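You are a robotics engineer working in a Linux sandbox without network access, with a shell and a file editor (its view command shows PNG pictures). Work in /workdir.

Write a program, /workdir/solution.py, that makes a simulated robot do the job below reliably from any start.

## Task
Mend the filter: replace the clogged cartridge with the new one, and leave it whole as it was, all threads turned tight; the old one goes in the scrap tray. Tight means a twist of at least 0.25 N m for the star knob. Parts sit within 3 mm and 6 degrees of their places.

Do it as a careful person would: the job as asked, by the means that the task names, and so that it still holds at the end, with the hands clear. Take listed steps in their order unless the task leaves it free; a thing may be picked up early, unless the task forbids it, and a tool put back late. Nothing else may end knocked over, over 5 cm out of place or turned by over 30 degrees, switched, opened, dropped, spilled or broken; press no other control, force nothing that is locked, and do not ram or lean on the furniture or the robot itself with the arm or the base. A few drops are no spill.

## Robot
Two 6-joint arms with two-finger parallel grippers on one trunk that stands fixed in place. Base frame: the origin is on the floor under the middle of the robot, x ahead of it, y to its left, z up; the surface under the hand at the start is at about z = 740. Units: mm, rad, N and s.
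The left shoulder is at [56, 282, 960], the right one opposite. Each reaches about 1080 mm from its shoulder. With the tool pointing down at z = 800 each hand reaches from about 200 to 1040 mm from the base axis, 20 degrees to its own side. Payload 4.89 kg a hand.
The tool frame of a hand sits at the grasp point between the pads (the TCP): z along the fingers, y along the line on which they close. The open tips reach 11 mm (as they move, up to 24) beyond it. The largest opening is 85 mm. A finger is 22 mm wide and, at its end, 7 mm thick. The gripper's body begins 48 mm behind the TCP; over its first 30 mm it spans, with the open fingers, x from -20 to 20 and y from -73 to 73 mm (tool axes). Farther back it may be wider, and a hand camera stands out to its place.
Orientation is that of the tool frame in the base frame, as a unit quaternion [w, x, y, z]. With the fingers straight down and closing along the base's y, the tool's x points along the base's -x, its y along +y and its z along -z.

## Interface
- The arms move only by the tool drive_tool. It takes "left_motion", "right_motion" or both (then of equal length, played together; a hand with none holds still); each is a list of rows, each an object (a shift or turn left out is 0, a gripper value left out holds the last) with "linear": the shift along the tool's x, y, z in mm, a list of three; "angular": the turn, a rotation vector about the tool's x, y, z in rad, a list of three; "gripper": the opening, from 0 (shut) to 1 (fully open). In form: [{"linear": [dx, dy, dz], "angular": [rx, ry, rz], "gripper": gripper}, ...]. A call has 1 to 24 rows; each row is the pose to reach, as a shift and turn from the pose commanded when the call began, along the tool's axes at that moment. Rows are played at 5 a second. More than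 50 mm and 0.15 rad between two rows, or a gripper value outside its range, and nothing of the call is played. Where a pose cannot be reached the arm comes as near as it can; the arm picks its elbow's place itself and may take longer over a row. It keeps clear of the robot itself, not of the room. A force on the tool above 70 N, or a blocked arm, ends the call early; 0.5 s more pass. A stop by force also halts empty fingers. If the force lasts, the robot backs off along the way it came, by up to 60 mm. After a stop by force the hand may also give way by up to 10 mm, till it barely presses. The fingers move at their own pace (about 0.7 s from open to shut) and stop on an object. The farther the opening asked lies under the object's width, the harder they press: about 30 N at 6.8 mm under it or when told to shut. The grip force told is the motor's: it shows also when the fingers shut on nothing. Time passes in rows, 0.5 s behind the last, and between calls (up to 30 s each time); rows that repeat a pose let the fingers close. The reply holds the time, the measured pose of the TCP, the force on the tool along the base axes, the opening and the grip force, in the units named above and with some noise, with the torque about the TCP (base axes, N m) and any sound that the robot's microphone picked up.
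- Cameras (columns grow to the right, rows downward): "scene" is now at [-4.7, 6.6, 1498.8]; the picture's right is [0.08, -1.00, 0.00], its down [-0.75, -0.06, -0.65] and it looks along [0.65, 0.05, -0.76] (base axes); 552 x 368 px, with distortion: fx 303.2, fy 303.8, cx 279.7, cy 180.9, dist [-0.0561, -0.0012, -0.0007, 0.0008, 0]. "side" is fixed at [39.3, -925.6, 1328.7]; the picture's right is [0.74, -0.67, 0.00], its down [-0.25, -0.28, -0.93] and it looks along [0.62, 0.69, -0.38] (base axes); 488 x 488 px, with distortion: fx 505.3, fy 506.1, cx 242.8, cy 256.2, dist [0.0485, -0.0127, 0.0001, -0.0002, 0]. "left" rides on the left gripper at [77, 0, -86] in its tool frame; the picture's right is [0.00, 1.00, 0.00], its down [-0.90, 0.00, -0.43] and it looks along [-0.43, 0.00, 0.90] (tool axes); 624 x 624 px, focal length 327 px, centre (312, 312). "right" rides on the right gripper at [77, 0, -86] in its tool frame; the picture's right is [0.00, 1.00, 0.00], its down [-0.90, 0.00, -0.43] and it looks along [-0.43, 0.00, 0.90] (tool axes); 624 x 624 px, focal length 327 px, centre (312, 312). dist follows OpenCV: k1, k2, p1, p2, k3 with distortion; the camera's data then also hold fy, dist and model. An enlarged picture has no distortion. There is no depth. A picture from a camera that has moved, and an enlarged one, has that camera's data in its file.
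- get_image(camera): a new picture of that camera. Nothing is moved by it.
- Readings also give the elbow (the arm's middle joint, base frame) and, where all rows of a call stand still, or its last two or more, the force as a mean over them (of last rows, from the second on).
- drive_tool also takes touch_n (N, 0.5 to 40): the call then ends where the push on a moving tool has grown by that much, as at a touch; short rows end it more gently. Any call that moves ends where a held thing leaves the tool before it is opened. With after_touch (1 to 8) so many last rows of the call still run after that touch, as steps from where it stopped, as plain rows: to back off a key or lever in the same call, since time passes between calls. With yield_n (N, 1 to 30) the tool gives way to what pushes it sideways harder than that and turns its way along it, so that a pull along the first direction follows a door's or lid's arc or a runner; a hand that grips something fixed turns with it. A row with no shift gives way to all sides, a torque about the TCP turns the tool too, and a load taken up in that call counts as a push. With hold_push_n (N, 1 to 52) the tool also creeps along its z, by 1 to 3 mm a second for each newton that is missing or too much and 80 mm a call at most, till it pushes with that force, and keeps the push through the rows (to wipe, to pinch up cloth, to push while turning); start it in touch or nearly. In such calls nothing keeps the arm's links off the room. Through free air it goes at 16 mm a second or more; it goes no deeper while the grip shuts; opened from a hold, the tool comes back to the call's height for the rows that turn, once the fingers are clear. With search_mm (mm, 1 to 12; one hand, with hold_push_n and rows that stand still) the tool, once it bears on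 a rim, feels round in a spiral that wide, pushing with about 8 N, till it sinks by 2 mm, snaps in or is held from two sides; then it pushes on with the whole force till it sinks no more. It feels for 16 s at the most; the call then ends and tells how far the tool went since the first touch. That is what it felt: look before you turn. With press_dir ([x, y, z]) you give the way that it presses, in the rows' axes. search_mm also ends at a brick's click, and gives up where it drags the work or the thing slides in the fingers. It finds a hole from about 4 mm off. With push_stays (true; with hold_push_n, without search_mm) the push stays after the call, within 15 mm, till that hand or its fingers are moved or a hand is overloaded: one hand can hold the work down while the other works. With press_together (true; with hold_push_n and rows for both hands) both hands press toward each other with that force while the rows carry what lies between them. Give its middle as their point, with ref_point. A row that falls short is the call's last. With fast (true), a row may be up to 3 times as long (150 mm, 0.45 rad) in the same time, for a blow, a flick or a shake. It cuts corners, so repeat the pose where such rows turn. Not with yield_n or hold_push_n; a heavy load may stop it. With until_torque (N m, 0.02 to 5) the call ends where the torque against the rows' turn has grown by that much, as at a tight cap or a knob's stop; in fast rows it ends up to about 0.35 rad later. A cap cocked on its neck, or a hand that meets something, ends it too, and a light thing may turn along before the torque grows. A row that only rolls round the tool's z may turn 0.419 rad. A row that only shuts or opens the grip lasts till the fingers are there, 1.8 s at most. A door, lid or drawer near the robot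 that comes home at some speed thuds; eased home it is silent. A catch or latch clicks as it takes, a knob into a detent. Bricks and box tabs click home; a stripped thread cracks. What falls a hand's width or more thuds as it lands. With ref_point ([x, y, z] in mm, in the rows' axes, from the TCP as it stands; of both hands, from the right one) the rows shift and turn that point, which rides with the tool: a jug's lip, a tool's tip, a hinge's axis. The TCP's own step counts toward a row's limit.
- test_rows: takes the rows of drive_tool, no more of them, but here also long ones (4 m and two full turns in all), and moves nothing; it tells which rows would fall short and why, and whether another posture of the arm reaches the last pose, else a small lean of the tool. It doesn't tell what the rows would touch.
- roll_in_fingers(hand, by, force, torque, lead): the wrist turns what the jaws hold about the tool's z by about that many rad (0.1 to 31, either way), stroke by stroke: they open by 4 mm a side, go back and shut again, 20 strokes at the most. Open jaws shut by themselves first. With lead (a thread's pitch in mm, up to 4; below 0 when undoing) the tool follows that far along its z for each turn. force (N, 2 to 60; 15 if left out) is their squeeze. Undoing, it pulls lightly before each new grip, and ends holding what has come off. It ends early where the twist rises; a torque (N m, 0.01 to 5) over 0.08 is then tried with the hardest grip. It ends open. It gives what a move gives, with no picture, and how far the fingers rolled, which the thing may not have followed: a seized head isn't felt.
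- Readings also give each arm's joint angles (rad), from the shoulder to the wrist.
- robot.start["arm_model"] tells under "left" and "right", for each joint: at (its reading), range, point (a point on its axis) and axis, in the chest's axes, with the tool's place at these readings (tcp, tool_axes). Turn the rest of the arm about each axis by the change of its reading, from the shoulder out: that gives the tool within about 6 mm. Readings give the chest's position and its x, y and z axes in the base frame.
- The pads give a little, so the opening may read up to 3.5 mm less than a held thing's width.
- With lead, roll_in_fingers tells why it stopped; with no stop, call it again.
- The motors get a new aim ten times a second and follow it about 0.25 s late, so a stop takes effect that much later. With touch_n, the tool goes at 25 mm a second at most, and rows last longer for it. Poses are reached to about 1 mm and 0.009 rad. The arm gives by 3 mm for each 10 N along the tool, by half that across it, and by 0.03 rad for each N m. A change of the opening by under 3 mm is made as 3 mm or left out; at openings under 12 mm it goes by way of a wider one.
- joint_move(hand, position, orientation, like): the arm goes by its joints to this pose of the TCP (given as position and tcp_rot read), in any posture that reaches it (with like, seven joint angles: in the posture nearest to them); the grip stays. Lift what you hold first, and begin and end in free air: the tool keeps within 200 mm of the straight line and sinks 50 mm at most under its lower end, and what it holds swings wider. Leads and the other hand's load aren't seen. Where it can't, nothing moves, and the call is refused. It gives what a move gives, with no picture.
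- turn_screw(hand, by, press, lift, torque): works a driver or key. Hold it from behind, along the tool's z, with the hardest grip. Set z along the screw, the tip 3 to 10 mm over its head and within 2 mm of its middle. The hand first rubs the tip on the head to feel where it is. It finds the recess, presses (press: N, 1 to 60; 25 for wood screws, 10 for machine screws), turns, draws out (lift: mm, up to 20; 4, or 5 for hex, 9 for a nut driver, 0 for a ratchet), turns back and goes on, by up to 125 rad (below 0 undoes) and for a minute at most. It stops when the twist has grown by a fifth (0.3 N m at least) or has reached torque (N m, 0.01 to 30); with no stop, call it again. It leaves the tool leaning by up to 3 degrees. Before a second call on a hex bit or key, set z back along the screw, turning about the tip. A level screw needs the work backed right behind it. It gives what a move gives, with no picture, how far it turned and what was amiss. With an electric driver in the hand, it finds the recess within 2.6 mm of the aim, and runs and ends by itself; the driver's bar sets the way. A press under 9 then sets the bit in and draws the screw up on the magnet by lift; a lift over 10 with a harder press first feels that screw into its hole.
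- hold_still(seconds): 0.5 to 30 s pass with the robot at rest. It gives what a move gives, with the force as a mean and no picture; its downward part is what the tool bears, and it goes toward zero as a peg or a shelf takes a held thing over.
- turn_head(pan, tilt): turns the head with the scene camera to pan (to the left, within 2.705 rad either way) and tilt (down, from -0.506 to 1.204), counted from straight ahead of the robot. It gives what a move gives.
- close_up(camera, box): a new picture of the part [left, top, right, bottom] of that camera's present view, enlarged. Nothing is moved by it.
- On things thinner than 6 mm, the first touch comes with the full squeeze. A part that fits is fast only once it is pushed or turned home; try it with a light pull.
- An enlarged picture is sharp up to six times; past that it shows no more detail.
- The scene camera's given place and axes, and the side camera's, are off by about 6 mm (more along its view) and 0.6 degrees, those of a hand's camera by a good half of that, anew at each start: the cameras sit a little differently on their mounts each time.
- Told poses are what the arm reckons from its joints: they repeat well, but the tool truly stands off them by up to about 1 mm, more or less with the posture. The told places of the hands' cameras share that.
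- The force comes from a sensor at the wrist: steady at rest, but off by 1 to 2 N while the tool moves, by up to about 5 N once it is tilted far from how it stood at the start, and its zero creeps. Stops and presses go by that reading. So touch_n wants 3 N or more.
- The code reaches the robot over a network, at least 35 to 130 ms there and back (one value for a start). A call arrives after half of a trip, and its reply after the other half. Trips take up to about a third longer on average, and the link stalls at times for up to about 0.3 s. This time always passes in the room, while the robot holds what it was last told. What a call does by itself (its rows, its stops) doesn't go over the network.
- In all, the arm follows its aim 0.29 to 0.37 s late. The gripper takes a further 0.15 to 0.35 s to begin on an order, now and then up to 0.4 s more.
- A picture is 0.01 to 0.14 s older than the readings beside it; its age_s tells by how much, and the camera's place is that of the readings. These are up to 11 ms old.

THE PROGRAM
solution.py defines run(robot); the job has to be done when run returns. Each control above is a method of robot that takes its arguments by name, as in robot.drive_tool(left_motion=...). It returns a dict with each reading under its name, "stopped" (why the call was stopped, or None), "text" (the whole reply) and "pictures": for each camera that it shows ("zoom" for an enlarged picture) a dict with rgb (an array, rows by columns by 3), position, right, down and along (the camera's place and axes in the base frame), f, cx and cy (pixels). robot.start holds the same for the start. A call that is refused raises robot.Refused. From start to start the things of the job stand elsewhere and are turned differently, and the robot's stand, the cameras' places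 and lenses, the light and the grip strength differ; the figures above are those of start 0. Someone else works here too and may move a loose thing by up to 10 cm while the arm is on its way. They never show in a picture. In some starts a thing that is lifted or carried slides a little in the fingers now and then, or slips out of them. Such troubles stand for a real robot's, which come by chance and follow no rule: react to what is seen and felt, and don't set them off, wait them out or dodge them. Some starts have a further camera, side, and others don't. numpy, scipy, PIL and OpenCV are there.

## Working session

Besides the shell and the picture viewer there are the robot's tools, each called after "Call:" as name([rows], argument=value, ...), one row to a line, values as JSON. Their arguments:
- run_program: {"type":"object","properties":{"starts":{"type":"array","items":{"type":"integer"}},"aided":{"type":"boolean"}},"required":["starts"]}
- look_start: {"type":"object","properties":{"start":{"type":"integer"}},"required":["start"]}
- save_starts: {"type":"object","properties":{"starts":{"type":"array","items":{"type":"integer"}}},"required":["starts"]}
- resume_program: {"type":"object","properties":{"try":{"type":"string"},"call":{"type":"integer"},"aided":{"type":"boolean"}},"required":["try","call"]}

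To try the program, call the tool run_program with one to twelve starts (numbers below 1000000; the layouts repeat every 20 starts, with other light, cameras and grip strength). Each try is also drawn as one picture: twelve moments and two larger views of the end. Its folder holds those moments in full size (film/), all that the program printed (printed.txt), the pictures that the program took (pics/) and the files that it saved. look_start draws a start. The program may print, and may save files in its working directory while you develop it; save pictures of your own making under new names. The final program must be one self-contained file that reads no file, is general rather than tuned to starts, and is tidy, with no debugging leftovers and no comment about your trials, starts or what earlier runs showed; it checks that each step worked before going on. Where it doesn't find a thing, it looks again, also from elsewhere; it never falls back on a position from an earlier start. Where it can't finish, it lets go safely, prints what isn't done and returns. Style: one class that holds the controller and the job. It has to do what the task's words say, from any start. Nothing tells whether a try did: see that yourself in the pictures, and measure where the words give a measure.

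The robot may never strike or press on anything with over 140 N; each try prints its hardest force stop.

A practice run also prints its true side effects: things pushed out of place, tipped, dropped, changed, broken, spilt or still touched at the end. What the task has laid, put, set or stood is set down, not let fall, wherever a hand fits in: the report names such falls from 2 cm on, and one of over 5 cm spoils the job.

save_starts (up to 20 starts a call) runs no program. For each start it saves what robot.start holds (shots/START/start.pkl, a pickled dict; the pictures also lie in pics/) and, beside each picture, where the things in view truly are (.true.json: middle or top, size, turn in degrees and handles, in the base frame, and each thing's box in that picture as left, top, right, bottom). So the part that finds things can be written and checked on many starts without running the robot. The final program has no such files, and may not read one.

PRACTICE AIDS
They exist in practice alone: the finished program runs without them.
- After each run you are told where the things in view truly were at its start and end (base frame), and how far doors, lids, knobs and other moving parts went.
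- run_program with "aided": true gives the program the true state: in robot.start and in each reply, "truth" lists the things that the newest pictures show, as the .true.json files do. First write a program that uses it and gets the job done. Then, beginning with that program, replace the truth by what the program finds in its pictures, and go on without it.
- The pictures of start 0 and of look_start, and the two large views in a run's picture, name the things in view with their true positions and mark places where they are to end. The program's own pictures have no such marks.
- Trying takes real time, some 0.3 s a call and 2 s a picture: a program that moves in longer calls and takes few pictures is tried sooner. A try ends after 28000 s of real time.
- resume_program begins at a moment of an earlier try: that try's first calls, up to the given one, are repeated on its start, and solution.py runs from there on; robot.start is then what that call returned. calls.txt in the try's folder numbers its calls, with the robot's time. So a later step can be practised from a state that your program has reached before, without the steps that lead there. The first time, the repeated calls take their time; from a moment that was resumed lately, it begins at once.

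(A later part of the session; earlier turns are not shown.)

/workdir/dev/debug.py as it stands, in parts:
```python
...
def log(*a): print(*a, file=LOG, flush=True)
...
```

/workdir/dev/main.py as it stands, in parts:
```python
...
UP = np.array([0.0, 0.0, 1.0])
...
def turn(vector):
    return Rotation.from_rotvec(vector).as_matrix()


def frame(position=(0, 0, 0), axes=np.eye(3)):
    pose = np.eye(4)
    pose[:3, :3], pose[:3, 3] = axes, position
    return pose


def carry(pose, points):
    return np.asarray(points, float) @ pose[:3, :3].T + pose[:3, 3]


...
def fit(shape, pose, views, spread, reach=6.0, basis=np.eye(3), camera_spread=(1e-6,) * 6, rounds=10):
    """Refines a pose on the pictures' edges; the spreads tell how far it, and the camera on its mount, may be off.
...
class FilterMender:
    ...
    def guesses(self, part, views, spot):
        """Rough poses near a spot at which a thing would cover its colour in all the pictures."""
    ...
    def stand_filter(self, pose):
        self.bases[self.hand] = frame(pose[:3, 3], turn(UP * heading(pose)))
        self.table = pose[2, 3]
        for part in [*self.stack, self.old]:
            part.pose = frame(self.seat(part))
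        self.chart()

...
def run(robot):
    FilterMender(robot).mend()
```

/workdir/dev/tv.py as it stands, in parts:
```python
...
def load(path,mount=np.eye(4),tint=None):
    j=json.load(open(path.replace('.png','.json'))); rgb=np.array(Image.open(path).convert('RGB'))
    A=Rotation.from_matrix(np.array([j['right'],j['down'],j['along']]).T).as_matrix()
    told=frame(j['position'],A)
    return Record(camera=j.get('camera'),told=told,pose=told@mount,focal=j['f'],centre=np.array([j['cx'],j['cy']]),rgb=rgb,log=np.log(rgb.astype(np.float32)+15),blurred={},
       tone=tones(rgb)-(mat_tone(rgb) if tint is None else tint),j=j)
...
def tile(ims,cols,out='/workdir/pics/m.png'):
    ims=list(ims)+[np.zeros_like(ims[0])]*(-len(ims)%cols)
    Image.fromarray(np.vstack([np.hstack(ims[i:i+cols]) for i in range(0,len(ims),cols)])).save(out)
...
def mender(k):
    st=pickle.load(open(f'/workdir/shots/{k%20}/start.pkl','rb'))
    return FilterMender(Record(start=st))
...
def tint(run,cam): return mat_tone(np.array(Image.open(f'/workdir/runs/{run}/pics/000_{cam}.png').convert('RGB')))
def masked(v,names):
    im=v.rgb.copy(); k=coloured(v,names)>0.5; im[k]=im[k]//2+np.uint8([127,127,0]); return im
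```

```bash
cd /workdir/dev; sed -n 800,1170p main.py
```

```text
            spots, lift = [self.seat(part)], ROD_TIP + 20 - part.seat
        elif where == 'tray':
            spots, lift = [self.tray.pose[:3, 3] + UP * TRAY_FLOOR], 50.0
        else:
            spots, lift = self.free_spots(part, prisms), 45.0
        roomy = self.obstacles(8.0, part)
        for room, spot in product((roomy, prisms), spots):
            bearing = self.arm(hand, np.append(spot, (0, 0))).bearing
            wish = bearing + 1.8 if where == 'rod' and part is self.knob else (yaw + bearing) / 2
            for option in sorted(bearing + np.linspace(-2.4, 2.4, 13), key=lambda option: abs(option - wish)):
                hang = frame(axes=orient(option, tilt)) @ grasp
                low = np.append(carry(hang, part.shape.middle)[:2], carry(hang, part.shape.rings)[..., 2].min())
                stance = np.append(spot - low, (option, tilt))
                if self.clears(hand, stance + RAISE * slack, min(part.width + 16, 85), room, lift):
                    return stance
        return None

    def free_spots(self, part, prisms):
        """Places on the mat with room all round, those close in front of the filter first."""
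        cells, centre = CELLS[::4, ::4].reshape(-1, 2), self.base()[:2, 3]
        space = np.minimum(gaps(cells, np.vstack([prisms, *self.spoiled_spots])).min(1), self.margin[::4, ::4].ravel() - 40)
        merit = (1000 - np.linalg.norm(cells - centre, axis=1) - 0.6 * np.maximum(cells[:, 0] - centre[0] + 120, 0)
                 - 4 * np.maximum(part.shape.radius + 85 - space, 0)) * (space > part.shape.radius + 25)
        return [np.append(cells[index], self.table) for index in peaks(merit, cells, 6, 70.0)]

    # Seeing

    def view(self, camera, picture):
        axes = Rotation.from_matrix(np.column_stack([picture[key] for key in ('right', 'down', 'along')])).as_matrix()
        told, rgb = frame(picture['position'], axes), np.asarray(picture['rgb'])
        return Record(camera=camera, told=told, pose=told @ self.mount[camera], focal=picture['f'],
                      centre=np.array([picture['cx'], picture['cy']]), log=np.log(rgb.astype(np.float32) + 15),
                      tone=tones(rgb) - self.tint[camera], blurred={})

    def picture(self, camera, box=None):
        box = [0, 0, *self.first[camera]['rgb'].shape[1::-1]] if box is None else box
        return self.view(camera, self.call('close_up', camera=camera, box=[int(edge) for edge in box])['pictures']['zoom'])

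    def close_up(self, point, radius):
        """The working hand's picture of a ball about a point."""
        first = self.first[self.hand]
        x, y, z = carry(np.linalg.inv(self.tool() @ self.lens[self.hand] @ self.mount[self.hand]), point)
        size, scale = min(first['rgb'].shape[:2]), first['f'] / max(z, 40.0)
        half = int(np.clip(1.15 * radius * scale, size / 12, size / 2))
        u, v = np.clip([first['cx'] + x * scale, first['cy'] + y * scale], half, size - half).astype(int)
        return self.picture(self.hand, [u - half, v - half, u + half, v + half])

    def look(self, part):
        """Checks from where the hand is that a thing is about where it should be, and measures it anew."""
        view = self.close_up(middle(part), part.shape.size + 10)
        pose = best_fit(part, [part.pose], [view], (3, 3, 1.5, 0.01, 0.01, 0.3))
        if pose is not None:
            part.pose = self.settled(part, pose, carry(pose, part.shape.middle) - view.pose[:3, 3])
        return pose is not None

    def settled(self, part, pose, ray):
        """Squares up a measured pose that is all but upright, and slides it along a ray onto what it all but rests on."""
        if part.two_way and pose[2, 2] < 0:
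            pose = pose @ frame(UP * part.shape.height, turn([np.pi, 0, 0]))
        centre = carry(pose, part.shape.middle)
        if lean(pose) < 0.1:
            pose = frame(centre - part.shape.middle, turn(UP * heading(pose)))
        support = self.table
        if apart(centre, self.base()[:3, 3]) < 8:
            support += part.seat
        elif part is not self.tray and self.in_tray(centre):
            support += TRAY_FLOOR
        over = carry(pose, part.shape.rings)[..., 2].min() - support
        return frame(-over * ray / ray[2]) @ pose if -8 < over < 3.5 else pose

    def visit(self, point, offset, options, count):
        """Stands the hand with a point at an offset in the tool frame, or farther off, for up to so many (yaw, tilt)."""
        self.open_to(85)
        bearing = self.arm(self.hand, np.append(point, (0, 0))).bearing
        for yaw, tilt in options:
            stances = (np.append(point - orient(bearing + yaw, tilt) @ (offset + UP * back), (bearing + yaw, tilt))
                       for back in range(0, 200, 20))
            free = next((stance for stance in stances if self.rise(stance, 85, 20.0, 20.0) <= 0), None)
            if count and free is not None and self.arm(self.hand, free).reaches:
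                try:
                    self.travel(free)
                except RuntimeError:
                    continue
                count -= 1
                yield

    def overview(self, spot):
        """A wide picture from high over a spot, which also adds to the map of the bench."""
        options = [(0, 0.0), (0, 0.2), (0, 0.4), (0, 0.6), (0, 0.8), (0, -0.4)]
        for _ in self.visit(np.append(spot[:2], self.table), (20, 0, 360), options, 1):
            self.overviews.append(self.picture(self.hand))
            self.chart()
            return [self.overviews[-1]]
        return []

    def chart(self):
        """Maps the bare mat. Behind the bench's front edge, all that is neither mat nor known counts as tall."""
        points, mat = np.insert(CELLS, 2, self.table, -1), np.zeros(CELLS.shape[:2], bool)
        for view in self.overviews:
            view.pose = view.told @ self.mount[view.camera]
            mat |= sample(cv2.medianBlur(coloured(view, ['mat']), 5), project(view, points)) > 0.9
        self.explained |= gaps(CELLS, self.obstacles()).min(-1) < 6
        square = np.ones((9, 9), np.uint8)
        other = cv2.morphologyEx(np.uint8(~(mat | self.explained)), cv2.MORPH_OPEN, square)
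        tall = other & np.maximum.accumulate(1 - other, 0)
        self.room = CELL * cv2.distanceTransform(1 - tall, cv2.DIST_L2, 5)
        self.margin = CELL * cv2.distanceTransform(1 - other, cv2.DIST_L2, 5)

    def blobs(self, part, view, height):
        """Rows of (x, y, z, score) where a picture shows a patch of a thing's colour and size that isn't yet known."""
        unknown = np.ones(view.log.shape[:2], np.float32)
        known = [carry(other.pose, other.shape.rings) for other in [*self.parts, self.tray] if other.pose is not None]
        if self.bases:
            known.append(carry(self.base(), solid(BASE, [(slab(12, 64), 37)]).rings))
        if view.camera in SIDES:
            known += [carry(view.told @ np.linalg.inv(self.lens[view.camera]), block) for block in hand_blocks(85)[:7]]
        for points in known:
            blot(unknown, project(view, points), 3)
        mask, around = coloured(view, part.colours) * unknown, np.maximum(coloured(view, ['mat']), 0.8 * (1 - unknown))
        middles = np.insert(CELLS, 2, self.table + height + part.shape.middle[2], -1)
        spots = middles[sample(cv2.blur(mask, (7, 7)), project(view, middles)) > 0.2][:30000]
        if not len(spots):
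            return np.zeros((0, 4))
        ray = unit(spots - view.pose[:3, 3])
        across = unit(np.cross(ray, view.pose[:3, 0]))
        circle = np.cos(ANGLES[::8, None]) * across[:, None] + np.sin(ANGLES[::8, None]) * np.cross(ray, across)[:, None]
        size = part.shape.size
        scores = cover(view, mask, 0.48 * size * circle, spots) * cover(view, around, (1.1 * size + 6) * circle, spots)
        return np.column_stack([spots, scores])

    def leads(self, part, height=0.0):
        """Yields spots that are worth a close look for a thing, the likeliest first, from ever more places."""
        def likeliest(views, hunches, count):
            signs = np.vstack([self.blobs(part, view, height) for view in views]
                              + [np.append(spot, 0.7) for spot in hunches] + [np.zeros(4)])
            return signs[peaks(signs[:, 3] - 0.2, signs[:, :2], count, 70.0), :3]

        if part.last_seen is None:
            yield from likeliest(self.overviews, [], 1)
        else:
            yield from likeliest(self.overview(part.last_seen), [part.last_seen], 2)
        self.park()
        self.call('turn_head', pan=0.0, tilt=0.8)
        holders = [pose[:3, 3] for pose in (*self.bases.values(), self.tray.pose) if pose is not None]
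        yield from likeliest([self.picture('scene')], [] if part.last_seen is None else holders, 3)
        sweep = []
        for y, x in product((-450, -150, 150, 450), (450, 750)):
            self.use('left' if y > 0 else 'right')
            sweep += self.overview((x, y))
        yield from likeliest(sweep, [], 6)

    def find(self, part):
        """Searches for a thing whose place isn't known."""
        self.lose(part)
        for spot in self.leads(part):
            part.pose = self.identify(part, self.views_of(spot), spot)
            if part.pose is not None:
                return self.chart()
        raise RuntimeError(f'the {part.name} cannot be found')

    def views_of(self, spot):
        """Pictures of what lies round a spot, from up to three sides."""
        if apart(spot, self.shoulder[self.hand]) > 860:
            self.use(min(SIDES, key=lambda hand: apart(spot, self.shoulder[hand])))
        point = np.append(spot[:2], self.table + 50)
        options = [(0, 0.5), (1.3, 0.4), (-1.3, 0.4), (0.7, 0.55), (-0.7, 0.55), (0, 0.0), (0.4, 0.8), (-0.4, 0.8)]
        return [self.close_up(point, 140) for _ in self.visit(point, (40, 0, 200), options, 3)]

    def identify(self, part, views, spot):
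        """The pose of a thing that lies near a spot any way up, on the bench or on something; None if it isn't there."""
        if len(views) < 2:
            return None
        spread = (8, 8, 0.5, 0.01, 0.01, 0.3) if part is self.tray else (6, 6, 6, 0.3, 0.3, 0.3)
        pose = best_fit(part, self.guesses(part, views, spot), views, spread, max(4.0, 0.15 * part.shape.size))
        if pose is None or any(np.linalg.norm(carry(pose, part.shape.middle) - middle(other)) < 9 for other in self.parts
                               if other.pose is not None and other is not self.bowl and part is not self.bowl):
            return None
        return self.settled(part, pose, UP)

    def guesses(self, part, views, spot):
        """Rough poses near a spot at which a thing would cover its colour in all the pictures."""
        shape, masks = part.shape, [coloured(view, part.colours) for view in views]
        step, core = max(3.0, shape.size / 10), min(shape.radius, 0.8 * shape.size)
        across, heights = np.arange(-100, 100, step), np.arange(4, ROD_TIP + 20, step)
        turns = [turn(UP * yaw) for yaw in np.arange(0, np.pi, 0.25)]
        if part is self.tray:
            heights = [shape.middle[2]]
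        else:
            slopes = (0.5, 1.0, np.pi / 2) if part.two_way else (0.5, 1.0, np.pi / 2, 2.1, 2.6)
            turns = [np.eye(3), turn([np.pi, 0, 0])] + [turn(UP * yaw) @ turn([0, slope, 0])
                                                        for slope in slopes for yaw in ANGLES[::12]]
        grid = np.stack(np.meshgrid(spot[0] + across, spot[1] + across, self.table + np.array(heights), indexing='ij'), -1)
        contrast = np.zeros(grid.shape[:-1])
        for view, mask in zip(views, masks):
            blur = 0.5 * core * view.focal / np.linalg.norm(view.pose[:3, 3] - grid.mean((0, 1, 2)))
            patch = cv2.GaussianBlur(mask, (0, 0), blur) - 0.7 * cv2.GaussianBlur(mask, (0, 0), 3 * blur)
            contrast += sample(patch, project(view, grid))
        best = np.argsort(-contrast.ravel())[:20000]
        middles, prisms = grid.reshape(-1, 3)[best], self.obstacles()
        inside = (gaps(middles, prisms) < 0) & (middles[:, 2:] < prisms[:, 6]) & (prisms[:, 6] != self.table + ROD_TIP)
        middles = middles[~inside.any(1)][:600]
        inner, shell = skin(shape, -2.0), skin(shape, 4.0)
        scores = np.array([sum(cover(view, mask, inner @ axes.T, middles) - cover(view, mask, shell @ axes.T, middles)
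                               for view, mask in zip(views, masks)) for axes in turns])
        lowest = np.array([((shape.rings - shape.middle) @ axes[2]).min() for axes in turns])
        scores += 0.2 * (abs(middles[:, 2] + lowest[:, None] - self.table) < step)
        poses = [frame(middles[index] - axes @ shape.middle, axes) for axes, index in zip(turns, scores.argmax(1))]
        poses = [poses[index] for index in {0, *np.argsort(-scores.max(1))[:7]}]
        if part is not self.tray and apart(spot, self.seat(part)) < 100:
            poses.append(frame(self.seat(part)))
        return poses

    def locate_filter(self):
        """The rough pose of the filter, which is told by its blue bowl."""
        bowl = self.bowl
        for spot in self.leads(bowl, bowl.seat):
            self.overview(spot)
            views = self.views_of(spot)
            if len(views) < 2:
                continue
            middles = np.insert(CELLS[np.linalg.norm(CELLS - spot[:2], axis=-1) < 100], 2, spot[2], -1)
            scores = sum(cover(view, coloured(view, bowl.colours), skin(bowl.shape, -2.0), middles) for view in views)
            foot = np.append(middles[scores.argmax(), :2], TABLE)
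            pose = max((fit(whole_filter(None), frame(foot, turn(UP * yaw)), views, (8, 8, 4, 0.002, 0.002, 0.2), 10.0)
                        for yaw in ANGLES[:96:8]), key=lambda result: result[1])[0]
            pose, edges, _ = fit_filter(frame(np.append(pose[:2, 3], TABLE), turn(UP * heading(pose))), views)
            if edges > 0.35:
                return frame(np.append(pose[:2, 3], TABLE), turn(UP * heading(pose)))
        raise RuntimeError('the filter cannot be found')

    def measure_filter(self, rough):
        """Fits the whole filter, and with it the place of this hand's camera, in close views from several sides."""
        self.stand_filter(rough)
        above = [(0, 0.0), (1.5, 0.0), (-1.5, 0.0), (0.9, 0.3), (-0.9, 0.3), (0, 0.3), (0.5, 0.6), (-0.5, 0.6)]
        aside = [(0.5, 0.6), (-0.5, 0.6), (0, 0.6), (0, 0.8)]
        try:
            views = self.overview(rough[:2, 3])
            views += [self.close_up(carry(rough, UP * 92), 105)
                      for offset, options, count in (((0, 0, 45), above, 3), ((-35, 0, 60), aside, 2))
                      for _ in self.visit(carry(rough, UP * 184), offset, options, count)]
        finally:
            del self.bases[self.hand]
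        pose, edges, mount = fit_filter(rough, views) if len(views) > 3 else (None, 0, None)
        if edges < 0.42:
            raise RuntimeError('the filter cannot be made out')
        self.mount[self.hand] = self.mount[self.hand] @ mount
        self.stand_filter(pose)

    def stand_filter(self, pose):
        self.bases[self.hand] = frame(pose[:3, 3], turn(UP * heading(pose)))
        self.table = pose[2, 3]
        for part in [*self.stack, self.old]:
            part.pose = frame(self.seat(part))
        self.chart()

    # Moving

    def call(self, control, **arguments):
        try:
            reply = getattr(self.robot, control)(**arguments)
        except self.robot.Refused as refusal:
            raise RuntimeError(f'{control} was refused: {refusal}') from refusal
        self.readings.update(reply)
        return reply

    def reading(self, name, hand=None):
        return self.readings[f'{hand or self.hand}_{name}']

    def tool(self, hand=None):
        w, *vector = self.reading('tcp_rot', hand)
        return frame(self.reading('position', hand), Rotation.from_quat([*vector, w]).as_matrix())

    def stance(self):
        """The stance last commanded; the joints tell which way round the wrist is wound."""
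        aim, joints = self.aim[self.hand], self.reading('joint angles')
        wound = SIDES[self.hand] * (joints[6] - joints[0])
        return np.append(aim[:3, 3], (wound + wrap(heading(aim) - wound), tilt_of(aim)))

    def use(self, hand):
        """Makes this the working hand, with the other one out of its way."""
        self.hand = 'left' if hand == 'right' else 'right'
        self.park()
        self.hand = hand
        if hand in self.bases:
            self.table = self.bases[hand][2, 3]

    def park(self):
        side = SIDES[self.hand]
        rest = np.array([420, side * 620, 1150, side * 0.4, 0.0])
        if np.linalg.norm(rest[:3] - self.stance()[:3]) > 20:
            self.travel(rest)

    def open_to(self, width):
        width = min(width, 85.0)
        if abs(self.reading('gripper_width') - width) > 2:
            self.call('drive_tool', **{f'{self.hand}_motion': [{'gripper': width / 85}]})

    def drive(self, rows, **options):
        motion = [{'linear': row[:3].tolist(), 'angular': row[3:].tolist()} for row in rows]
        return self.call('drive_tool', **{f'{self.hand}_motion': motion}, **options)['stopped']

    def check_hold(self, stop=None):
        part = self.held
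        if part and (self.reading('gripper_width') < part.width - 5.5 or 'left the tool' in (stop or '')):
            part.pose, self.held = self.tool() @ self.grasp, None
            self.lose(part)
            self.open_to(part.width + 16)
            self.call('hold_still', seconds=2)
            self.clear()
            raise RuntimeError(f'the {part.name} slipped out of the jaws')

    def follow(self, stances, **options):
        """Drives the working hand through stances; returns why it stopped early, or None."""
        for first in range(0, len(stances), 22):
            poses = [tool_pose(np.asarray(stance, float)) for stance in stances[first:first + 22]]
            stop = self.drive([difference(self.aim[self.hand], pose) for pose in poses], **options)
            error, creeps = difference(poses[-1], self.tool()), 'hold_push_n' in options
            off, force = np.linalg.norm(error[:3]), np.linalg.norm(self.reading('contact_force'))
            if not (stop or creeps) and off > 2.5 and force > 9:
                self.drive([error])
                stop = 'the hand is held up'
            elif not stop and (off > (12 if creeps else 6) or np.linalg.norm(error[3:]) > 0.06):
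                stop = 'the arm fell short'
            trust = 1.0 if stop or creeps else 0.0 if options else 0.3
            self.aim[self.hand] = poses[-1] @ frame(trust * error[:3], turn(trust * error[3:]))
            self.check_hold(stop)
            if stop:
                return stop
        return None

    def shift(self, by, step=25.0, **options):
        start, count = self.stance(), int(np.linalg.norm(by) / step) + 1
        return self.follow(np.linspace(start, start + np.append(by, (0, 0)), count + 1)[1:], **options)

    def move(self, by, step=25.0):
        stop = self.shift(by, step)
        if stop:
            raise RuntimeError(stop)

    def clear(self, floor=0.0):
        """Lifts the hand straight up from whatever stands around it, and over a height above the bench."""
        needed = self.rise(self.stance(), self.reading('gripper_width'), 20.0, 25.0, floor=floor)
        if needed > 1:
            self.move(UP * needed)

    def travel(self, goal):
        """Goes to a stance over all that stands, or may have been put, in between; comes down by touch."""
        start, opening = self.stance(), self.reading('gripper_width')
        count = int(max(apart(start, goal) / 25, np.linalg.norm((goal - start)[3:]) / 0.1)) + 1
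        path = np.linspace(start, goal, count + 1)
        floor = LOOSE if count > 1 else 0.0
        heights = np.array([stance[2] + max(0.0, self.rise(stance, opening, 20.0, 14.0, floor=floor)) for stance in path])
        for _ in range(count ** 2):
            heights[1:-1] = np.maximum(heights[1:-1], (heights[:-2] + heights[2:]) / 2)
        path[:, 2] = heights
        stop = self.follow([stance for a, b in zip([start, *path], path) if np.linalg.norm(b - a) > 1e-3
                            for stance in np.linspace(a, b, int(np.linalg.norm((b - a)[:3]) / 36) + 2)[1:]])
        if not stop and heights[-1] > goal[2] + 1:
            stop = self.shift(UP * (goal[2] - heights[-1]), 10.0, touch_n=8)
        if stop:
            raise RuntimeError(stop)


def run(robot):
    FilterMender(robot).mend()
```

```bash
cd /workdir/dev; cat debug.py; cat tv.py; cat build.sh lg.sh sum.sh ed.py; ls; ls ../runs | tail -15
```

```text
# ---- development wrapper ----
import sys, time, traceback
np.set_printoptions(precision=2, suppress=True, linewidth=220)
LOG = open('log.txt', 'w')
def log(*a): print(*a, file=LOG, flush=True)
_fit, _best = fit, best_fit
FITS = []
def fit(*a, **k):
    r = _fit(*a, **k); FITS.append(r); return r
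def best_fit(part, poses, views, *a, **k):
    del FITS[:]; t = time.process_time(); r = _best(part, poses, views, *a, **k)
    b = max(FITS, key=lambda f: f[1]) if r is None else [f for f in FITS if f[0] is r][0]
    fill = np.mean([cover(v, coloured(v, part.colours), skin(part.shape, -2.0) @ b[0][:3, :3].T, carry(b[0], [part.shape.middle])) for v in views])
    c = carry(b[0], part.shape.middle); T = ME.truth.get(part.name)
    log('    fit', part.name, len(views), 'OK' if r is not None else 'NONE', 'edges %.2f fill %.2f' % (b[1], fill), c, 'lean %.3f' % lean(b[0]),
        *(['err', c - T['centre'], 'tilt', T['tilt']] if T else []), 'n', ME.n, 'cpu %.1f' % (time.process_time() - t))
    return r
class Dev(FilterMender):
    truth = {}; n = 0
    def __init__(s, robot):
        global ME; ME = s
        s.truth = {t['name']: t for t in robot.start.get('truth') or []}
        super().__init__(robot)
    def call(s, control, **k):
        rep = super().call(control, **k); s.n += 1
        for t in rep.get('truth') or []: s.truth[t['name']] = t
        extra = rep['text'].split('head pan')[1][24:].replace('\n', ';')[:200] if 'head pan' in rep['text'] else ''
        if rep.get('stopped') or control == 'roll_in_fingers' or 'sound' in extra or 'short' in extra or 'reach' in extra or 'search_mm' in k:
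            if 'changed by as much' in extra: extra = 'touch ' + extra.split('(')[0][-7:]
            log('    call', s.n, control, {a: b for a, b in k.items() if 'motion' not in a and a != 'press_dir'}, 't', rep.get('t'), np.array(s.reading('position')), 'F', s.reading('contact_force'), 'w', s.reading('gripper_width'), extra)
        return rep
    def follow(s, stances, **k):
        a = s.stance(); r = super().follow(stances, **k)
        if r in ('the arm fell short', 'the hand is held up'):
            log('   SHORT', r, s.hand, a, '->', np.array(stances[-1]), 'at', s.stance(), 'joints', s.reading('joint angles'), 'top', max(x[2] for x in stances), [l for l in s.readings['text'].split('\n') if 'as far as' in l])
        return r
    def locate_filter(s):
        r = super().locate_filter(); log('  rough', r[:2, 3], heading(r), 'edges %.2f' % FITS[-1][1], 'n', s.n); return r
    def measure_filter(s, r):
        super().measure_filter(r); T = s.truth.get('filter bowl'); pose = s.bases[s.hand]
        log('  filter', s.hand, pose[:3, 3], 'yaw %.3f' % heading(pose), 'err', pose[:2, 3] - T['centre'][:2] if T else '', 'edges %.2f' % FITS[-1][1], 'mount', difference(np.eye(4), s.mount[s.hand]) * [1, 1, 1, 1e3, 1e3, 1e3], 'n', s.n)
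def _wrap(name, show=False):
    def f(s, *a, **k):
        d = [getattr(x, 'name', x) for x in a]
        if not show: log(' ' * (name != 'bring') + name, *d, 't', s.readings['t'], 'n', s.n, s.hand)
        t = time.process_time()
        try: r = getattr(FilterMender, name)(s, *a, **k)
        except RuntimeError as e:
            if not getattr(e, 'told', 0): log('  FAIL', name, e, 'n', s.n); e.told = 1
            raise
        if show: log('  ' + name, *d, '->', r, 'cpu %.1f' % (time.process_time() - t))
        return r
    setattr(Dev, name, f)
for _n in ('bring', 'find', 'views_of', 'recover', 'set_down', 'put_on_rod', 'feel_for_hole'): _wrap(_n)
for _n in ('plan',): _wrap(_n, True)
def run(robot):
    m = Dev(robot)
    try: experiment(m)
    except Exception as e:
        log(traceback.format_exc()); print('EXC', repr(e)[:200])
    log('END t', m.readings['t'], 'calls', m.n, 'cpu %.0f' % time.process_time())
    cv2.imwrite('map.png', np.uint8(np.clip(m.room * 3 + 60 * (m.room > 0), 0, 255))[::-1, ::-1])
def experiment(m): m.mend()
import json,sys,glob; sys.path.insert(0,'/workdir/dev')
from main import *
import main
from PIL import Image
np.set_printoptions(precision=2,suppress=True,linewidth=200)
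def load(path,mount=np.eye(4),tint=None):
    j=json.load(open(path.replace('.png','.json'))); rgb=np.array(Image.open(path).convert('RGB'))
    A=Rotation.from_matrix(np.array([j['right'],j['down'],j['along']]).T).as_matrix()
    told=frame(j['position'],A)
    return Record(camera=j.get('camera'),told=told,pose=told@mount,focal=j['f'],centre=np.array([j['cx'],j['cy']]),rgb=rgb,log=np.log(rgb.astype(np.float32)+15),blurred={},
       tone=tones(rgb)-(mat_tone(rgb) if tint is None else tint),j=j)
def draw(v,items,scale=1.5,crop=False):
    im=cv2.resize(v.rgb,None,fx=scale,fy=scale,interpolation=cv2.INTER_CUBIC); U=[]
    for shape,pose in items:
        P,_=outline(shape,carry(np.linalg.inv(pose),v.pose[:3,3]))
        for u in project(v,carry(pose,P))*scale-0.5:
            if abs(u).max()<1e4: cv2.circle(im,(int(u[0]*16),int(u[1]*16)),18,(255,0,255),-1,cv2.LINE_AA,4); U.append(u)
    if crop and U:
        U=np.array(U); c=(U.min(0)+U.max(0))/2; r=int((U.max(0)-U.min(0)).max()*0.58)+5
        im=cv2.resize(cv2.getRectSubPix(im,(2*r,2*r),tuple(c)),(crop,crop),interpolation=cv2.INTER_AREA if 2*r>crop else cv2.INTER_CUBIC)
    return im
def tile(ims,cols,out='/workdir/pics/m.png'):
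    ims=list(ims)+[np.zeros_like(ims[0])]*(-len(ims)%cols)
    Image.fromarray(np.vstack([np.hstack(ims[i:i+cols]) for i in range(0,len(ims),cols)])).save(out)
def truth(k,name='filter bowl'):
    for f in glob.glob(f'/workdir/shots/{k%20}/pics/*.true.json'):
        for t in json.load(open(f))['things']:
            if t['name']==name: return np.array(t.get('centre') or t['top'])
import pickle
def mender(k):
    st=pickle.load(open(f'/workdir/shots/{k%20}/start.pkl','rb'))
    return FilterMender(Record(start=st))
def pics(run): return sorted(glob.glob(f'/workdir/runs/{run}/pics/*zoom.png'))
def tint(run,cam): return mat_tone(np.array(Image.open(f'/workdir/runs/{run}/pics/000_{cam}.png').convert('RGB')))
def masked(v,names):
    im=v.rgb.copy(); k=coloured(v,names)>0.5; im[k]=im[k]//2+np.uint8([127,127,0]); return im
#!/bin/bash
cd /workdir/dev
if [ "$1" = final ]; then cp main.py ../solution.py; else cat main.py debug.py $1 > ../solution.py; fi
python3 -m py_compile ../solution.py && rm -rf ../__pycache__
#!/bin/bash
# lg.sh start [lines]
d=$(ls -d /workdir/runs/*_start$1 | tail -1); sed 's/np.float64//g; s/array//g; s/  */ /g' $d/log.txt | cut -c1-${3:-190} | head -${2:-150}
#!/bin/bash
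# sum.sh runprefix
for d in /workdir/runs/$1_start*; do echo "== ${d##*_} $(tail -1 $d/log.txt)"; sed 's/np.float64//g; s/array//g; s/  */ /g' $d/log.txt | grep -E 'FAIL|SHORT|NONE|feel|Error|search_mm' | cut -c1-${2:-170} | head -${3:-12}; done
import re
class Ed:
    def __init__(s,f='/workdir/dev/main.py'): s.f=f; s.s=open(f).read()
    def rep(s,a,b,n=1):
        assert s.s.count(a)==n,(a,s.s.count(a)); s.s=s.s.replace(a,b)
    def method(s,name,text):
        m=re.search(r'    def %s\(self.*?(?=\n    def |\n    # |\n\ndef run)'%name,s.s,re.S); assert m,name
        s.s=s.s[:m.start()]+text.strip('\n')+'\n'+s.s[m.end():] if text else s.s[:m.start()]+s.s[m.end()+1:]
    def func(s,name,text):
        m=re.search(r'^def %s\(.*?(?=\n\n\n)'%name,s.s,re.S|re.M); assert m,name
        s.s=s.s[:m.start()]+text.strip('\n')+s.s[m.end():] if text else s.s[:m.start()]+s.s[m.end()+3:]
    def save(s): open(s.f,'w').write(s.s)
build.sh
core.py
debug.py
e1.py
ed.py
last.sh
lg.sh
lib.py
main.py
main_v1.py
shapes.py
sum.sh
t1.py
t10.py
t11.py
t12.py
t13.py
t14.py
t15.py
t16.py
t17.py
t2.py
t3.py
t4.py
t5.py
t6.py
t7.py
t8.py
t9.py
tv.py
vis0.py
x_survey.py
021_start18
021_start2
021_start9
022_start0
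022_start1
022_start10
022_start11
022_start12
022_start18
022_start3
022_start4
022_start5
022_start6
022_start7
022_start8
```

```bash
cd /workdir/dev; ./lg.sh 0 200 170 | sed -n 30,75p; echo ------; ./lg.sh 5 200 170 | tail -50; cat t17.py
```

```text
 fit filter bowl 1 OK edges 0.59 fill 0.95 [691. -49.99 839.55] lean 0.013 err [1. 0.01 2.55] tilt 0 n 88 cpu 0.1
 set_down filter bowl bench t 386.9 n 92 left
 fit filter bowl 1 OK edges 0.68 fill 0.98 [690.84 -49.48 991.05] lean 0.001 err [ 0.84 -0.48 3.05] tilt 0 n 94 cpu 0.1
 call 97 drive_tool {'touch_n': 4} t 398.4 [452.6 23.3 828.1] F [-0.5, -0.1, 0.3] w 59.7 touch row 10 
 fit filter bowl 1 OK edges 0.67 fill 1.00 [452.8 24.31 796.09] lean 0.003 err [1.8 0.31 3.09] tilt 0 n 100 cpu 0.1
bring spacer sleeve bench t 400.7 n 100 left
 plan spacer sleeve bench -> ('left', ([691.48, -50.2 , 881.78, -0.47, 0. ]), (38.0), 'bench') cpu 0.1
 fit spacer sleeve 1 OK edges 0.65 fill 0.99 [690.99 -50.23 867.49] lean 0.002 err [ 0.99 -0.23 4.49] tilt 0 n 103 cpu 0.1
 set_down spacer sleeve bench t 414.2 n 107 left
 fit spacer sleeve 1 OK edges 0.81 fill 0.92 [690.72 -50.5 949.57] lean 0.008 err [ 1.72 -0.5 3.57] tilt 0 n 109 cpu 0.1
 call 112 drive_tool {'touch_n': 4} t 424.9 [ 612.7 -184.7 768.4] F [0.1, 0.2, 0.6] w 22.0 touch row 10 
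 fit spacer sleeve 1 OK edges 0.79 fill 0.97 [ 612.07 -183.21 753.21] lean 0.001 err [ 1.07 -0.21 4.21] tilt 0 n 115 cpu 0.1
bring swarf magnet bench t 427.2 n 115 left
 plan swarf magnet bench -> ('left', ([691.48, -50.2 , 868.35, -0.47, 0. ]), (54.0), 'bench') cpu 0.1
 fit swarf magnet 1 OK edges 0.66 fill 0.92 [690.94 -50.55 851.39] lean 0.002 err [0.94 0.45 3.39] tilt 0 n 118 cpu 0.1
 set_down swarf magnet bench t 438.9 n 122 left
 fit swarf magnet 1 OK edges 0.83 fill 1.00 [691.11 -50.15 945.73] lean 0.004 err [ 1.11 -0.15 3.73] tilt 0 n 124 cpu 0.1
 call 127 drive_tool {'touch_n': 4} t 450.5 [532.1 183.1 766.8] F [-0.2, 0.4, 0.5] w 38.0 touch row 10 
 fit swarf magnet 1 OK edges 0.80 fill 1.00 [531.72 183.53 749.32] lean 0.003 err [ 1.72 -0.47 3.32] tilt 0 n 130 cpu 0.1
bring clogged cartridge tray t 452.9 n 130 left
 plan clogged cartridge tray -> ('left', ([688.37, -48.63, 837.3 , -0.47, 0.45]), (62.0), 'tray') cpu 0.3
 fit clogged cartridge 1 OK edges 0.72 fill 0.95 [690.28 -49.97 815.55] lean 0.004 err [0.28 0.03 2.55] tilt 0 n 133 cpu 0.1
 set_down clogged cartridge tray t 466.8 n 137 left
 fit clogged cartridge 1 OK edges 0.77 fill 0.97 [691.09 -49.33 967.07] lean 0.003 err [1.09 0.67 3.07] tilt 0 n 139 cpu 0.1
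 call 142 drive_tool {'touch_n': 4} t 478.7 [718.2 229.9 797.5] F [-0.3, -0.2, 0.8] w 46.1 touch row 11 
 fit clogged cartridge 1 OK edges 0.79 fill 0.97 [721.89 230. 775.75] lean 0.004 err [0.89 0. 2.75] tilt 0 n 145 cpu 0.1
 fit scrap tray 1 NONE edges 0.47 fill 0.61 [721.53 230.95 757.3 ] lean 0.024 err [1.53 0.95 2.3 ] tilt 0 n 146 cpu 0.0
 find scrap tray t 481.3 n 146 left
 views_of [708. 252. 757.09] t 485.8 n 149 left
 fit scrap tray 3 NONE edges 0.33 fill 0.64 [721.63 252.26 757.13] lean 0.026 err [ 1.63 22.26 2.13] tilt 0 n 156 cpu 0.5
 views_of [728. 184. 757.09] t 499.1 n 156 left
 fit scrap tray 3 NONE edges 0.35 fill 0.61 [721.12 206.28 757.36] lean 0.005 err [ 1.12 -23.72 2.36] tilt 0 n 163 cpu 0.6
 views_of [690.67 -50.08 740.81] t 522.0 n 166 left
 fit scrap tray 3 NONE edges 0.17 fill 0.11 [725.71 -51.91 756.46] lean 0.006 err [ 5.71 -281.91 1.46] tilt 0 n 174 cpu 0.6
 views_of [708. 316. 757.09] t 539.8 n 174 left
 fit scrap tray 3 NONE edges 0.35 fill 0.55 [739.36 245.26 756.55] lean 0.012 err [19.36 15.26 1.55] tilt 0 n 181 cpu 0.5
 views_of [684. 208. 757.09] t 556.6 n 181 left
 fit scrap tray 3 NONE edges 0.27 fill 0.60 [724.06 208.23 755.71] lean 0.031 err [ 4.06 -21.77 0.71] tilt 0 n 188 cpu 0.4
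 views_of [720. 204. 757.09] t 617.2 n 207 left
 fit scrap tray 3 NONE edges 0.34 fill 0.63 [721.27 206.94 757.13] lean 0.008 err [ 1.27 -23.06 2.13] tilt 0 n 214 cpu 0.6
 views_of [716. 280. 757.09] t 631.4 n 214 left
 fit scrap tray 3 NONE edges 0.34 fill 0.65 [738.48 245.48 756.6 ] lean 0.012 err [18.48 15.48 1.6 ] tilt 0 n 221 cpu 0.5
 views_of [776. 160. 757.09] t 647.3 n 221 left
 fit scrap tray 3 NONE edges 0.31 fill 0.55 [706.22 214.78 757.49] lean 0.013 err [-13.78 -15.22 2.49] tilt 0 n 228 cpu 0.5
 views_of [788. 264. 757.09] t 662.4 n 228 left
 fit scrap tray 3 NONE edges 0.31 fill 0.58 [706.67 244.75 756.51] lean 0.015 err [-13.33 14.75 1.51] tilt 0 n 235 cpu 0.5
------
 views_of [ 940. -100. 750.94] t 1326.9 n 518 right
 fit spacer sleeve 3 NONE edges 0.21 fill 0.99 [ 910. -158.98 752.87] lean 0.525 err [266. 48.02 1.87] tilt 90 n 524 cpu 0.8
 views_of [ 790.61 -150.64 741.44] t 1349.0 n 528 right
 fit spacer sleeve 3 NONE edges 0.31 fill 0.91 [ 760.04 -202.6 751.21] lean 1.499 err [116.04 4.4 0.21] tilt 90 n 536 cpu 0.8
 views_of [820.09 128.83 741.56] t 1366.0 n 536 right
 fit spacer sleeve 3 NONE edges 0.11 fill 0.67 [855.69 92.98 930.93] lean 1.069 err [211.69 299.98 179.93] tilt 90 n 546 cpu 0.8
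 views_of [ 348. -488. 750.94] t 1391.1 n 546 left
 fit spacer sleeve 2 NONE edges 0.17 fill 1.00 [ 350.28 -535.42 740.77] lean 1.681 err [-293.72 -328.42 -10.23] tilt 90 n 552 cpu 0.5
 views_of [ 640. -204. 751.06] t 1450.2 n 570 left
 fit spacer sleeve 3 NONE edges 0.25 fill 0.98 [ 646.48 -207.93 752.13] lean 0.545 err [ 2.48 -0.93 1.13] tilt 90 n 578 cpu 0.9
 views_of [ 844. -316. 751.06] t 1468.8 n 578 left
 fit spacer sleeve 3 NONE edges 0.21 fill 0.97 [ 930.82 -361.13 748.43] lean 0.192 err [ 286.82 -154.13 -2.57] tilt 90 n 587 cpu 0.7
 views_of [ 920. -240. 751.06] t 1494.3 n 587 right
 fit spacer sleeve 3 NONE edges 0.31 fill 0.76 [ 819.61 -207.31 756.12] lean 0.936 err [175.61 -0.31 5.12] tilt 90 n 593 cpu 0.9
 views_of [1188. -164. 751.06] t 1505.2 n 593 right
 fit spacer sleeve 2 NONE edges 0.19 fill 1.00 [1172.63 -117.43 761.88] lean 0.794 err [528.63 89.57 10.88] tilt 90 n 597 cpu 0.6
 views_of [1136. -776. 751.06] t 1511.9 n 597 right
 fit spacer sleeve 2 NONE edges 0.30 fill 0.93 [1032.62 -784.38 751.28] lean 1.596 err [ 388.62 -577.38 0.28] tilt 90 n 602 cpu 2.7
 views_of [ 572. -780. 751.06] t 1523.8 n 602 right
 fit spacer sleeve 3 NONE edges 0.19 fill 0.84 [ 601.83 -797.1 788.61] lean 1.500 err [ -42.17 -590.1 37.61] tilt 90 n 609 cpu 0.7
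 FAIL find the spacer sleeve cannot be found n 609
 recover t 1542.1 n 609 right
bring spacer sleeve bench t 1542.1 n 609 right
 find spacer sleeve t 1542.1 n 609 right
 views_of [ 644. -212. 750.94] t 1549.8 n 612 right
 fit spacer sleeve 3 NONE edges 0.27 fill 0.99 [ 645.93 -207.66 749.54] lean 0.063 err [ 1.93 -0.66 -1.46] tilt 90 n 619 cpu 0.7
 views_of [ 940. -100. 750.94] t 1563.4 n 619 right
 fit spacer sleeve 3 NONE edges 0.21 fill 1.00 [ 910.04 -158.89 752.95] lean 0.539 err [266.04 48.11 1.95] tilt 90 n 625 cpu 0.8
 views_of [ 790.61 -150.64 741.44] t 1585.0 n 629 right
 fit spacer sleeve 3 NONE edges 0.29 fill 0.91 [ 758.29 -202.23 745.57] lean 1.584 err [114.29 4.77 -5.43] tilt 90 n 637 cpu 0.9
 views_of [820.09 128.83 741.56] t 1601.9 n 637 right
 fit spacer sleeve 3 NONE edges 0.12 fill 0.67 [855.69 95.81 931.38] lean 1.083 err [211.69 302.81 180.38] tilt 90 n 647 cpu 0.8
 views_of [ 348. -488. 750.94] t 1627.0 n 647 left
 fit spacer sleeve 2 NONE edges 0.18 fill 1.00 [ 350.13 -537.19 741.94] lean 1.769 err [-293.87 -330.19 -9.06] tilt 90 n 653 cpu 0.5
 views_of [ 640. -208. 751.06] t 1686.6 n 671 left
 fit spacer sleeve 3 NONE edges 0.25 fill 0.99 [ 646.32 -208.55 752.7 ] lean 0.464 err [ 2.32 -1.55 1.7 ] tilt 90 n 679 cpu 0.7
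 views_of [ 844. -316. 751.06] t 1705.5 n 679 left
 fit spacer sleeve 3 NONE edges 0.22 fill 0.98 [ 930.47 -361.58 748.91] lean 0.200 err [ 286.47 -154.58 -2.09] tilt 90 n 688 cpu 0.8
 views_of [ 916. -244. 751.06] t 1730.6 n 688 right
 fit spacer sleeve 3 NONE edges 0.30 fill 0.70 [ 818.38 -206.48 757.2 ] lean 0.604 err [174.38 0.52 6.2 ] tilt 90 n 694 cpu 0.7
 views_of [1188. -168. 751.06] t 1742.0 n 694 right
 fit spacer sleeve 2 NONE edges 0.20 fill 0.94 [1179.84 -116.87 752.22] lean 1.425 err [535.84 90.13 1.22] tilt 90 n 698 cpu 0.6
 views_of [1144. -776. 751.06] t 1748.6 n 698 right
 fit spacer sleeve 2 NONE edges 0.23 fill 1.00 [1104.83 -786.07 748.99] lean 0.068 err [ 460.83 -579.07 -2.01] tilt 90 n 703 cpu 0.5
 views_of [ 896. -780. 751.06] t 1760.2 n 703 right
 fit spacer sleeve 3 NONE edges 0.21 fill 0.95 [ 813.62 -804.62 758.81] lean 1.016 err [ 169.62 -597.62 7.81] tilt 90 n 709 cpu 0.9
 FAIL find the spacer sleeve cannot be found n 709
 recover t 1770.0 n 709 right
 recover t 1770.0 n 709 right
END t 1776.6 calls 710 cpu 201
from tv import *
R='021_start18'; m=mender(18); print(open(f'../runs/{R}/pics/'+pics(R)[-1].split('/')[-1].replace('png','json')).read())
```

```bash
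cd /workdir/dev; grep -E 'filter (left|right)' ../runs/022_start5/log.txt; grep -n -m6 -E 'views_of|FAIL' ../runs/022_start5/log.txt; grep -n 'fit spacer' ../runs/022_start5/log.txt | head -5; ls ../runs/022_start5/pics | head -20; sed -n 112,128p ../runs/022_start5/calls.txt | cut -c1-200; cat ../runs/022_start5/pics/$(ls ../runs/022_start5/pics | grep json | sed -n 20p)
```

```text
  filter right [ 790.61 -150.64  741.44] yaw 0.002 err [ 0.61 -0.64] edges 0.57 mount [-1.37  1.6  -0.13 -1.48  1.08 -7.55] n 23
  filter left [ 790.43 -150.79  741.56] yaw 0.001 err [ 0.43 -0.79] edges 0.59 mount [-2.08  2.7  -4.11  2.01 -4.13  4.91] n 38
1: views_of [ 776. -128.  837.] t 8.7 n 3 right
6: views_of [812.   120.   756.56] t 79.9 n 38 left
9: views_of [808.   -32.   770.56] t 95.6 n 45 left
41:  FAIL set_down the spacer sleeve slipped out of the jaws n 114
45: views_of [ 644.   -208.    750.94] t 424.7 n 117 right
47: views_of [ 944.   -552.    750.94] t 437.9 n 124 right
37:    fit spacer sleeve 1 OK edges 0.65 fill 1.00 [ 789.87 -150.95  867.13] lean 0.002 err [-0.13 -0.95  4.13] tilt 0 n 105 cpu 0.1
39:    fit spacer sleeve 1 OK edges 0.75 fill 0.95 [ 789.57 -151.54  947.81] lean 0.011 err [ 0.57 -0.54  2.81] tilt 0 n 111 cpu 0.1
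46:    fit spacer sleeve 3 NONE edges 0.28 fill 1.00 [ 644.92 -208.28  751.97] lean 0.499 err [ 0.92 -1.28  0.97] tilt 90 n 124 cpu 0.8
48:    fit spacer sleeve 3 NONE edges 0.21 fill 0.99 [ 944.69 -557.78  751.05] lean 0.698 err [ 300.69 -350.78    0.05] tilt 90 n 130 cpu 0.6
50:    fit spacer sleeve 3 NONE edges 0.27 fill 0.86 [ 760.25 -202.82  746.28] lean 0.421 err [116.25   4.18  -4.72] tilt 90 n 141 cpu 0.6
000_left.json
000_left.png
000_right.json
000_right.png
000_scene.json
000_scene.png
000_side.json
000_side.png
004_zoom.json
004_zoom.png
007_zoom.json
007_zoom.png
009_zoom.json
009_zoom.png
013_zoom.json
013_zoom.png
016_zoom.json
016_zoom.png
018_zoom.json
018_zoom.png
112 417.6 s drive_tool
113 418.7 s drive_tool
114 421.3 s hold_still
115 422.8 s drive_tool
116 424.7 s drive_tool
117 424.7 s close_up
118 427.3 s drive_tool
119 427.3 s close_up
120 430.9 s drive_tool
121 430.9 s close_up
122 436.2 s drive_tool
123 437.9 s drive_tool
124 437.9 s close_up
125 444.0 s drive_tool
126 444.1 s close_up
127 447.7 s drive_tool
128 447.7 s close_up
{"position": [669.2, 45.1, 1065.6], "right": [0.8508, 0.5255, 0.0005], "down": [0.2649, -0.4296, 0.8633], "along": [0.4539, -0.7344, -0.5047], "f": 823.5, "cx": 309.5, "cy": 530.9, "age_s": 0.049}
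```

```bash
cd /workdir/dev; cat >> tv.py <<'E'
import re
def restore(run):
    """A FilterMender with the calibration that a run found."""
    k=int(run.split('start')[1]); m=mender(k)
    for cam in ('left','right','scene'): m.tint[cam]=tint(run,cam)
    for l in open(f'/workdir/runs/{run}/log.txt'):
        g=re.match(r'\s+filter (\w+) \[(.*?)\] yaw (\S+).*mount \[(.*?)\]',l)
        if g:
            h=g[1]; d=np.array(g[4].split(),float); m.mount[h]=frame(d[:3],turn(d[3:]/1e3)); m.hand=h
            m.stand_filter(frame(np.array(g[2].split(),float),turn(UP*float(g[3]))))
    return m
def vw(m,run,n,cam):
    v=load(f'/workdir/runs/{run}/pics/{n:03d}_zoom.png',m.mount[cam],m.tint[cam]); v.camera=cam; return v
E
cat > t18.py <<'E'
from tv import *
R='022_start5'; m=restore(R); m.hand='right'; m.table=m.bases['right'][2,3]
for p in m.stack[:4]: p.pose=None
V=[vw(m,R,n,'right') for n in (119,121,124)]
G=m.guesses(m.sleeve,V,np.array([644,-208,751.]))
for g in G:
    p,e,_=fit(m.sleeve.shape,g,V,(6,6,6,.3,.3,.3),4.0); print(carry(g,m.sleeve.shape.middle),g[:3,2],'->',carry(p,m.sleeve.shape.middle),p[:3,2],round(e,2))
for yaw in np.arange(0,np.pi,0.3):
    A=turn(UP*yaw)@turn([0,np.pi/2,0]); g=frame(np.array([645,-208,752])-A@m.sleeve.shape.middle,A)
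    p,e,_=fit(m.sleeve.shape,g,V,(6,6,6,.3,.3,.3),4.0); print(round(yaw,1),carry(p,m.sleeve.shape.middle),p[:3,2],round(e,2))
tile([v.rgb for v in V]+[masked(v,m.sleeve.colours) for v in V],3)
E
python3 t18.py
```

```text
Traceback (most recent call last):
  File "/workdir/dev/t18.py", line 4, in <module>
    V=[vw(m,R,n,'right') for n in (119,121,124)]
       ~~^^^^^^^^^^^^^^^
  File "/workdir/dev/tv.py", line 49, in vw
    v=load(f'/workdir/runs/{run}/pics/{n:03d}_zoom.png',m.mount[cam],m.tint[cam]); v.camera=cam; return v
  File "/workdir/dev/tv.py", line 7, in load
    j=json.load(open(path.replace('.png','.json'))); rgb=np.array(Image.open(path).convert('RGB'))
                ~~~~^^^^^^^^^^^^^^^^^^^^^^^^^^^^^^
FileNotFoundError: [Errno 2] No such file or directory: '/workdir/runs/022_start5/pics/119_zoom.json'
```

View /workdir/pics/m.png

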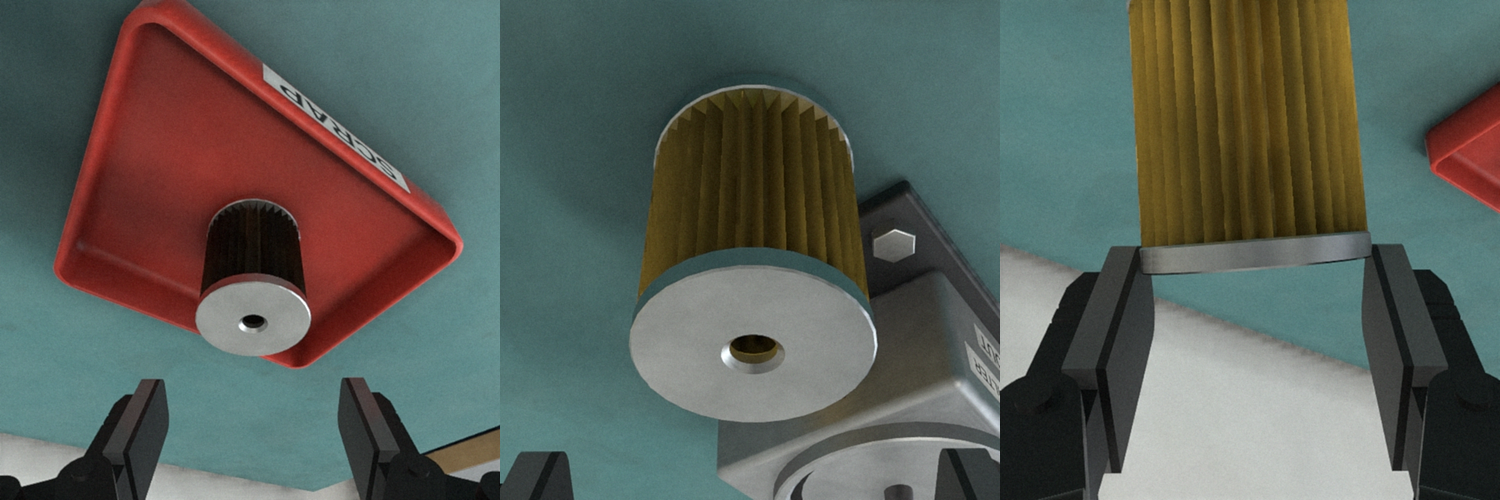

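```bash
cd /workdir/dev; ls ../runs/022_start5/pics | grep png | tr '\n' ' ' | cut -c1-1500; ls ../runs/022_start5; du -sh ../runs; df -h /workdir | tail -1
```

```text
000_left.png 000_right.png 000_scene.png 000_side.png 004_zoom.png 007_zoom.png 009_zoom.png 013_zoom.png 016_zoom.png 018_zoom.png 021_zoom.png 025_zoom.png 028_zoom.png 030_zoom.png 037_zoom.png 040_zoom.png 042_zoom.png 044_zoom.png 047_zoom.png 049_zoom.png 052_zoom.png 054_zoom.png 058_zoom.png 065_zoom.png 067_zoom.png 071_zoom.png 075_zoom.png 086_zoom.png 092_zoom.png 096_zoom.png 102_zoom.png 109_zoom.png 112_zoom.png 118_zoom.png 125_zoom.png 128_zoom.png 134_zoom.png 141_zoom.png 143_zoom.png 145_zoom.png 148_zoom.png 151_zoom.png 153_zoom.png 155_zoom.png 158_zoom.png 161_zoom.png 163_zoom.png 167_zoom.png 172_zoom.png 174_zoom.png 178_zoom.png 182_zoom.png 184_zoom.png 186_zoom.png 188_zoom.png 191_zoom.png 193_zoom.png 197_zoom.png 199_zoom.png 201_zoom.png 204_zoom.png 207_zoom.png 209_zoom.png 212_zoom.png 217_zoom.png 219_zoom.png 222_zoom.png 224_zoom.png 226_zoom.png 228_zoom.png 230_zoom.png 233_zoom.png 235_zoom.png 237_zoom.png 239_zoom.png 241_zoom.png 243_zoom.png 245_zoom.png 247_zoom.png 249_zoom.png 253_zoom.png 255_zoom.png 257_zoom.png 259_zoom.png 262_zoom.png 265_zoom.png 267_zoom.png 271_zoom.png 276_zoom.png 278_zoom.png 281_zoom.png 286_zoom.png 288_zoom.png 290_zoom.png 292_zoom.png 294_zoom.png 296_zoom.png 300_zoom.png 302_zoom.png 305_zoom.png 307_zoom.png 310_zoom.png 312_zoom.png 315_zoom.png 319_zoom.png 322_zoom.png 325_zoom.png 327_zoom.png 329_zoom.png 331_zoom.png 333_zoom.png 335_zoom.png 337_zoom.png 339_zoom.png 341_zoom.png 343
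calls.txt
film
film.png
log.txt
map.png
pics
printed.txt
solution.py
2.2G	../runs
/dev/vda        252G  3.7G   78G   5% /
```

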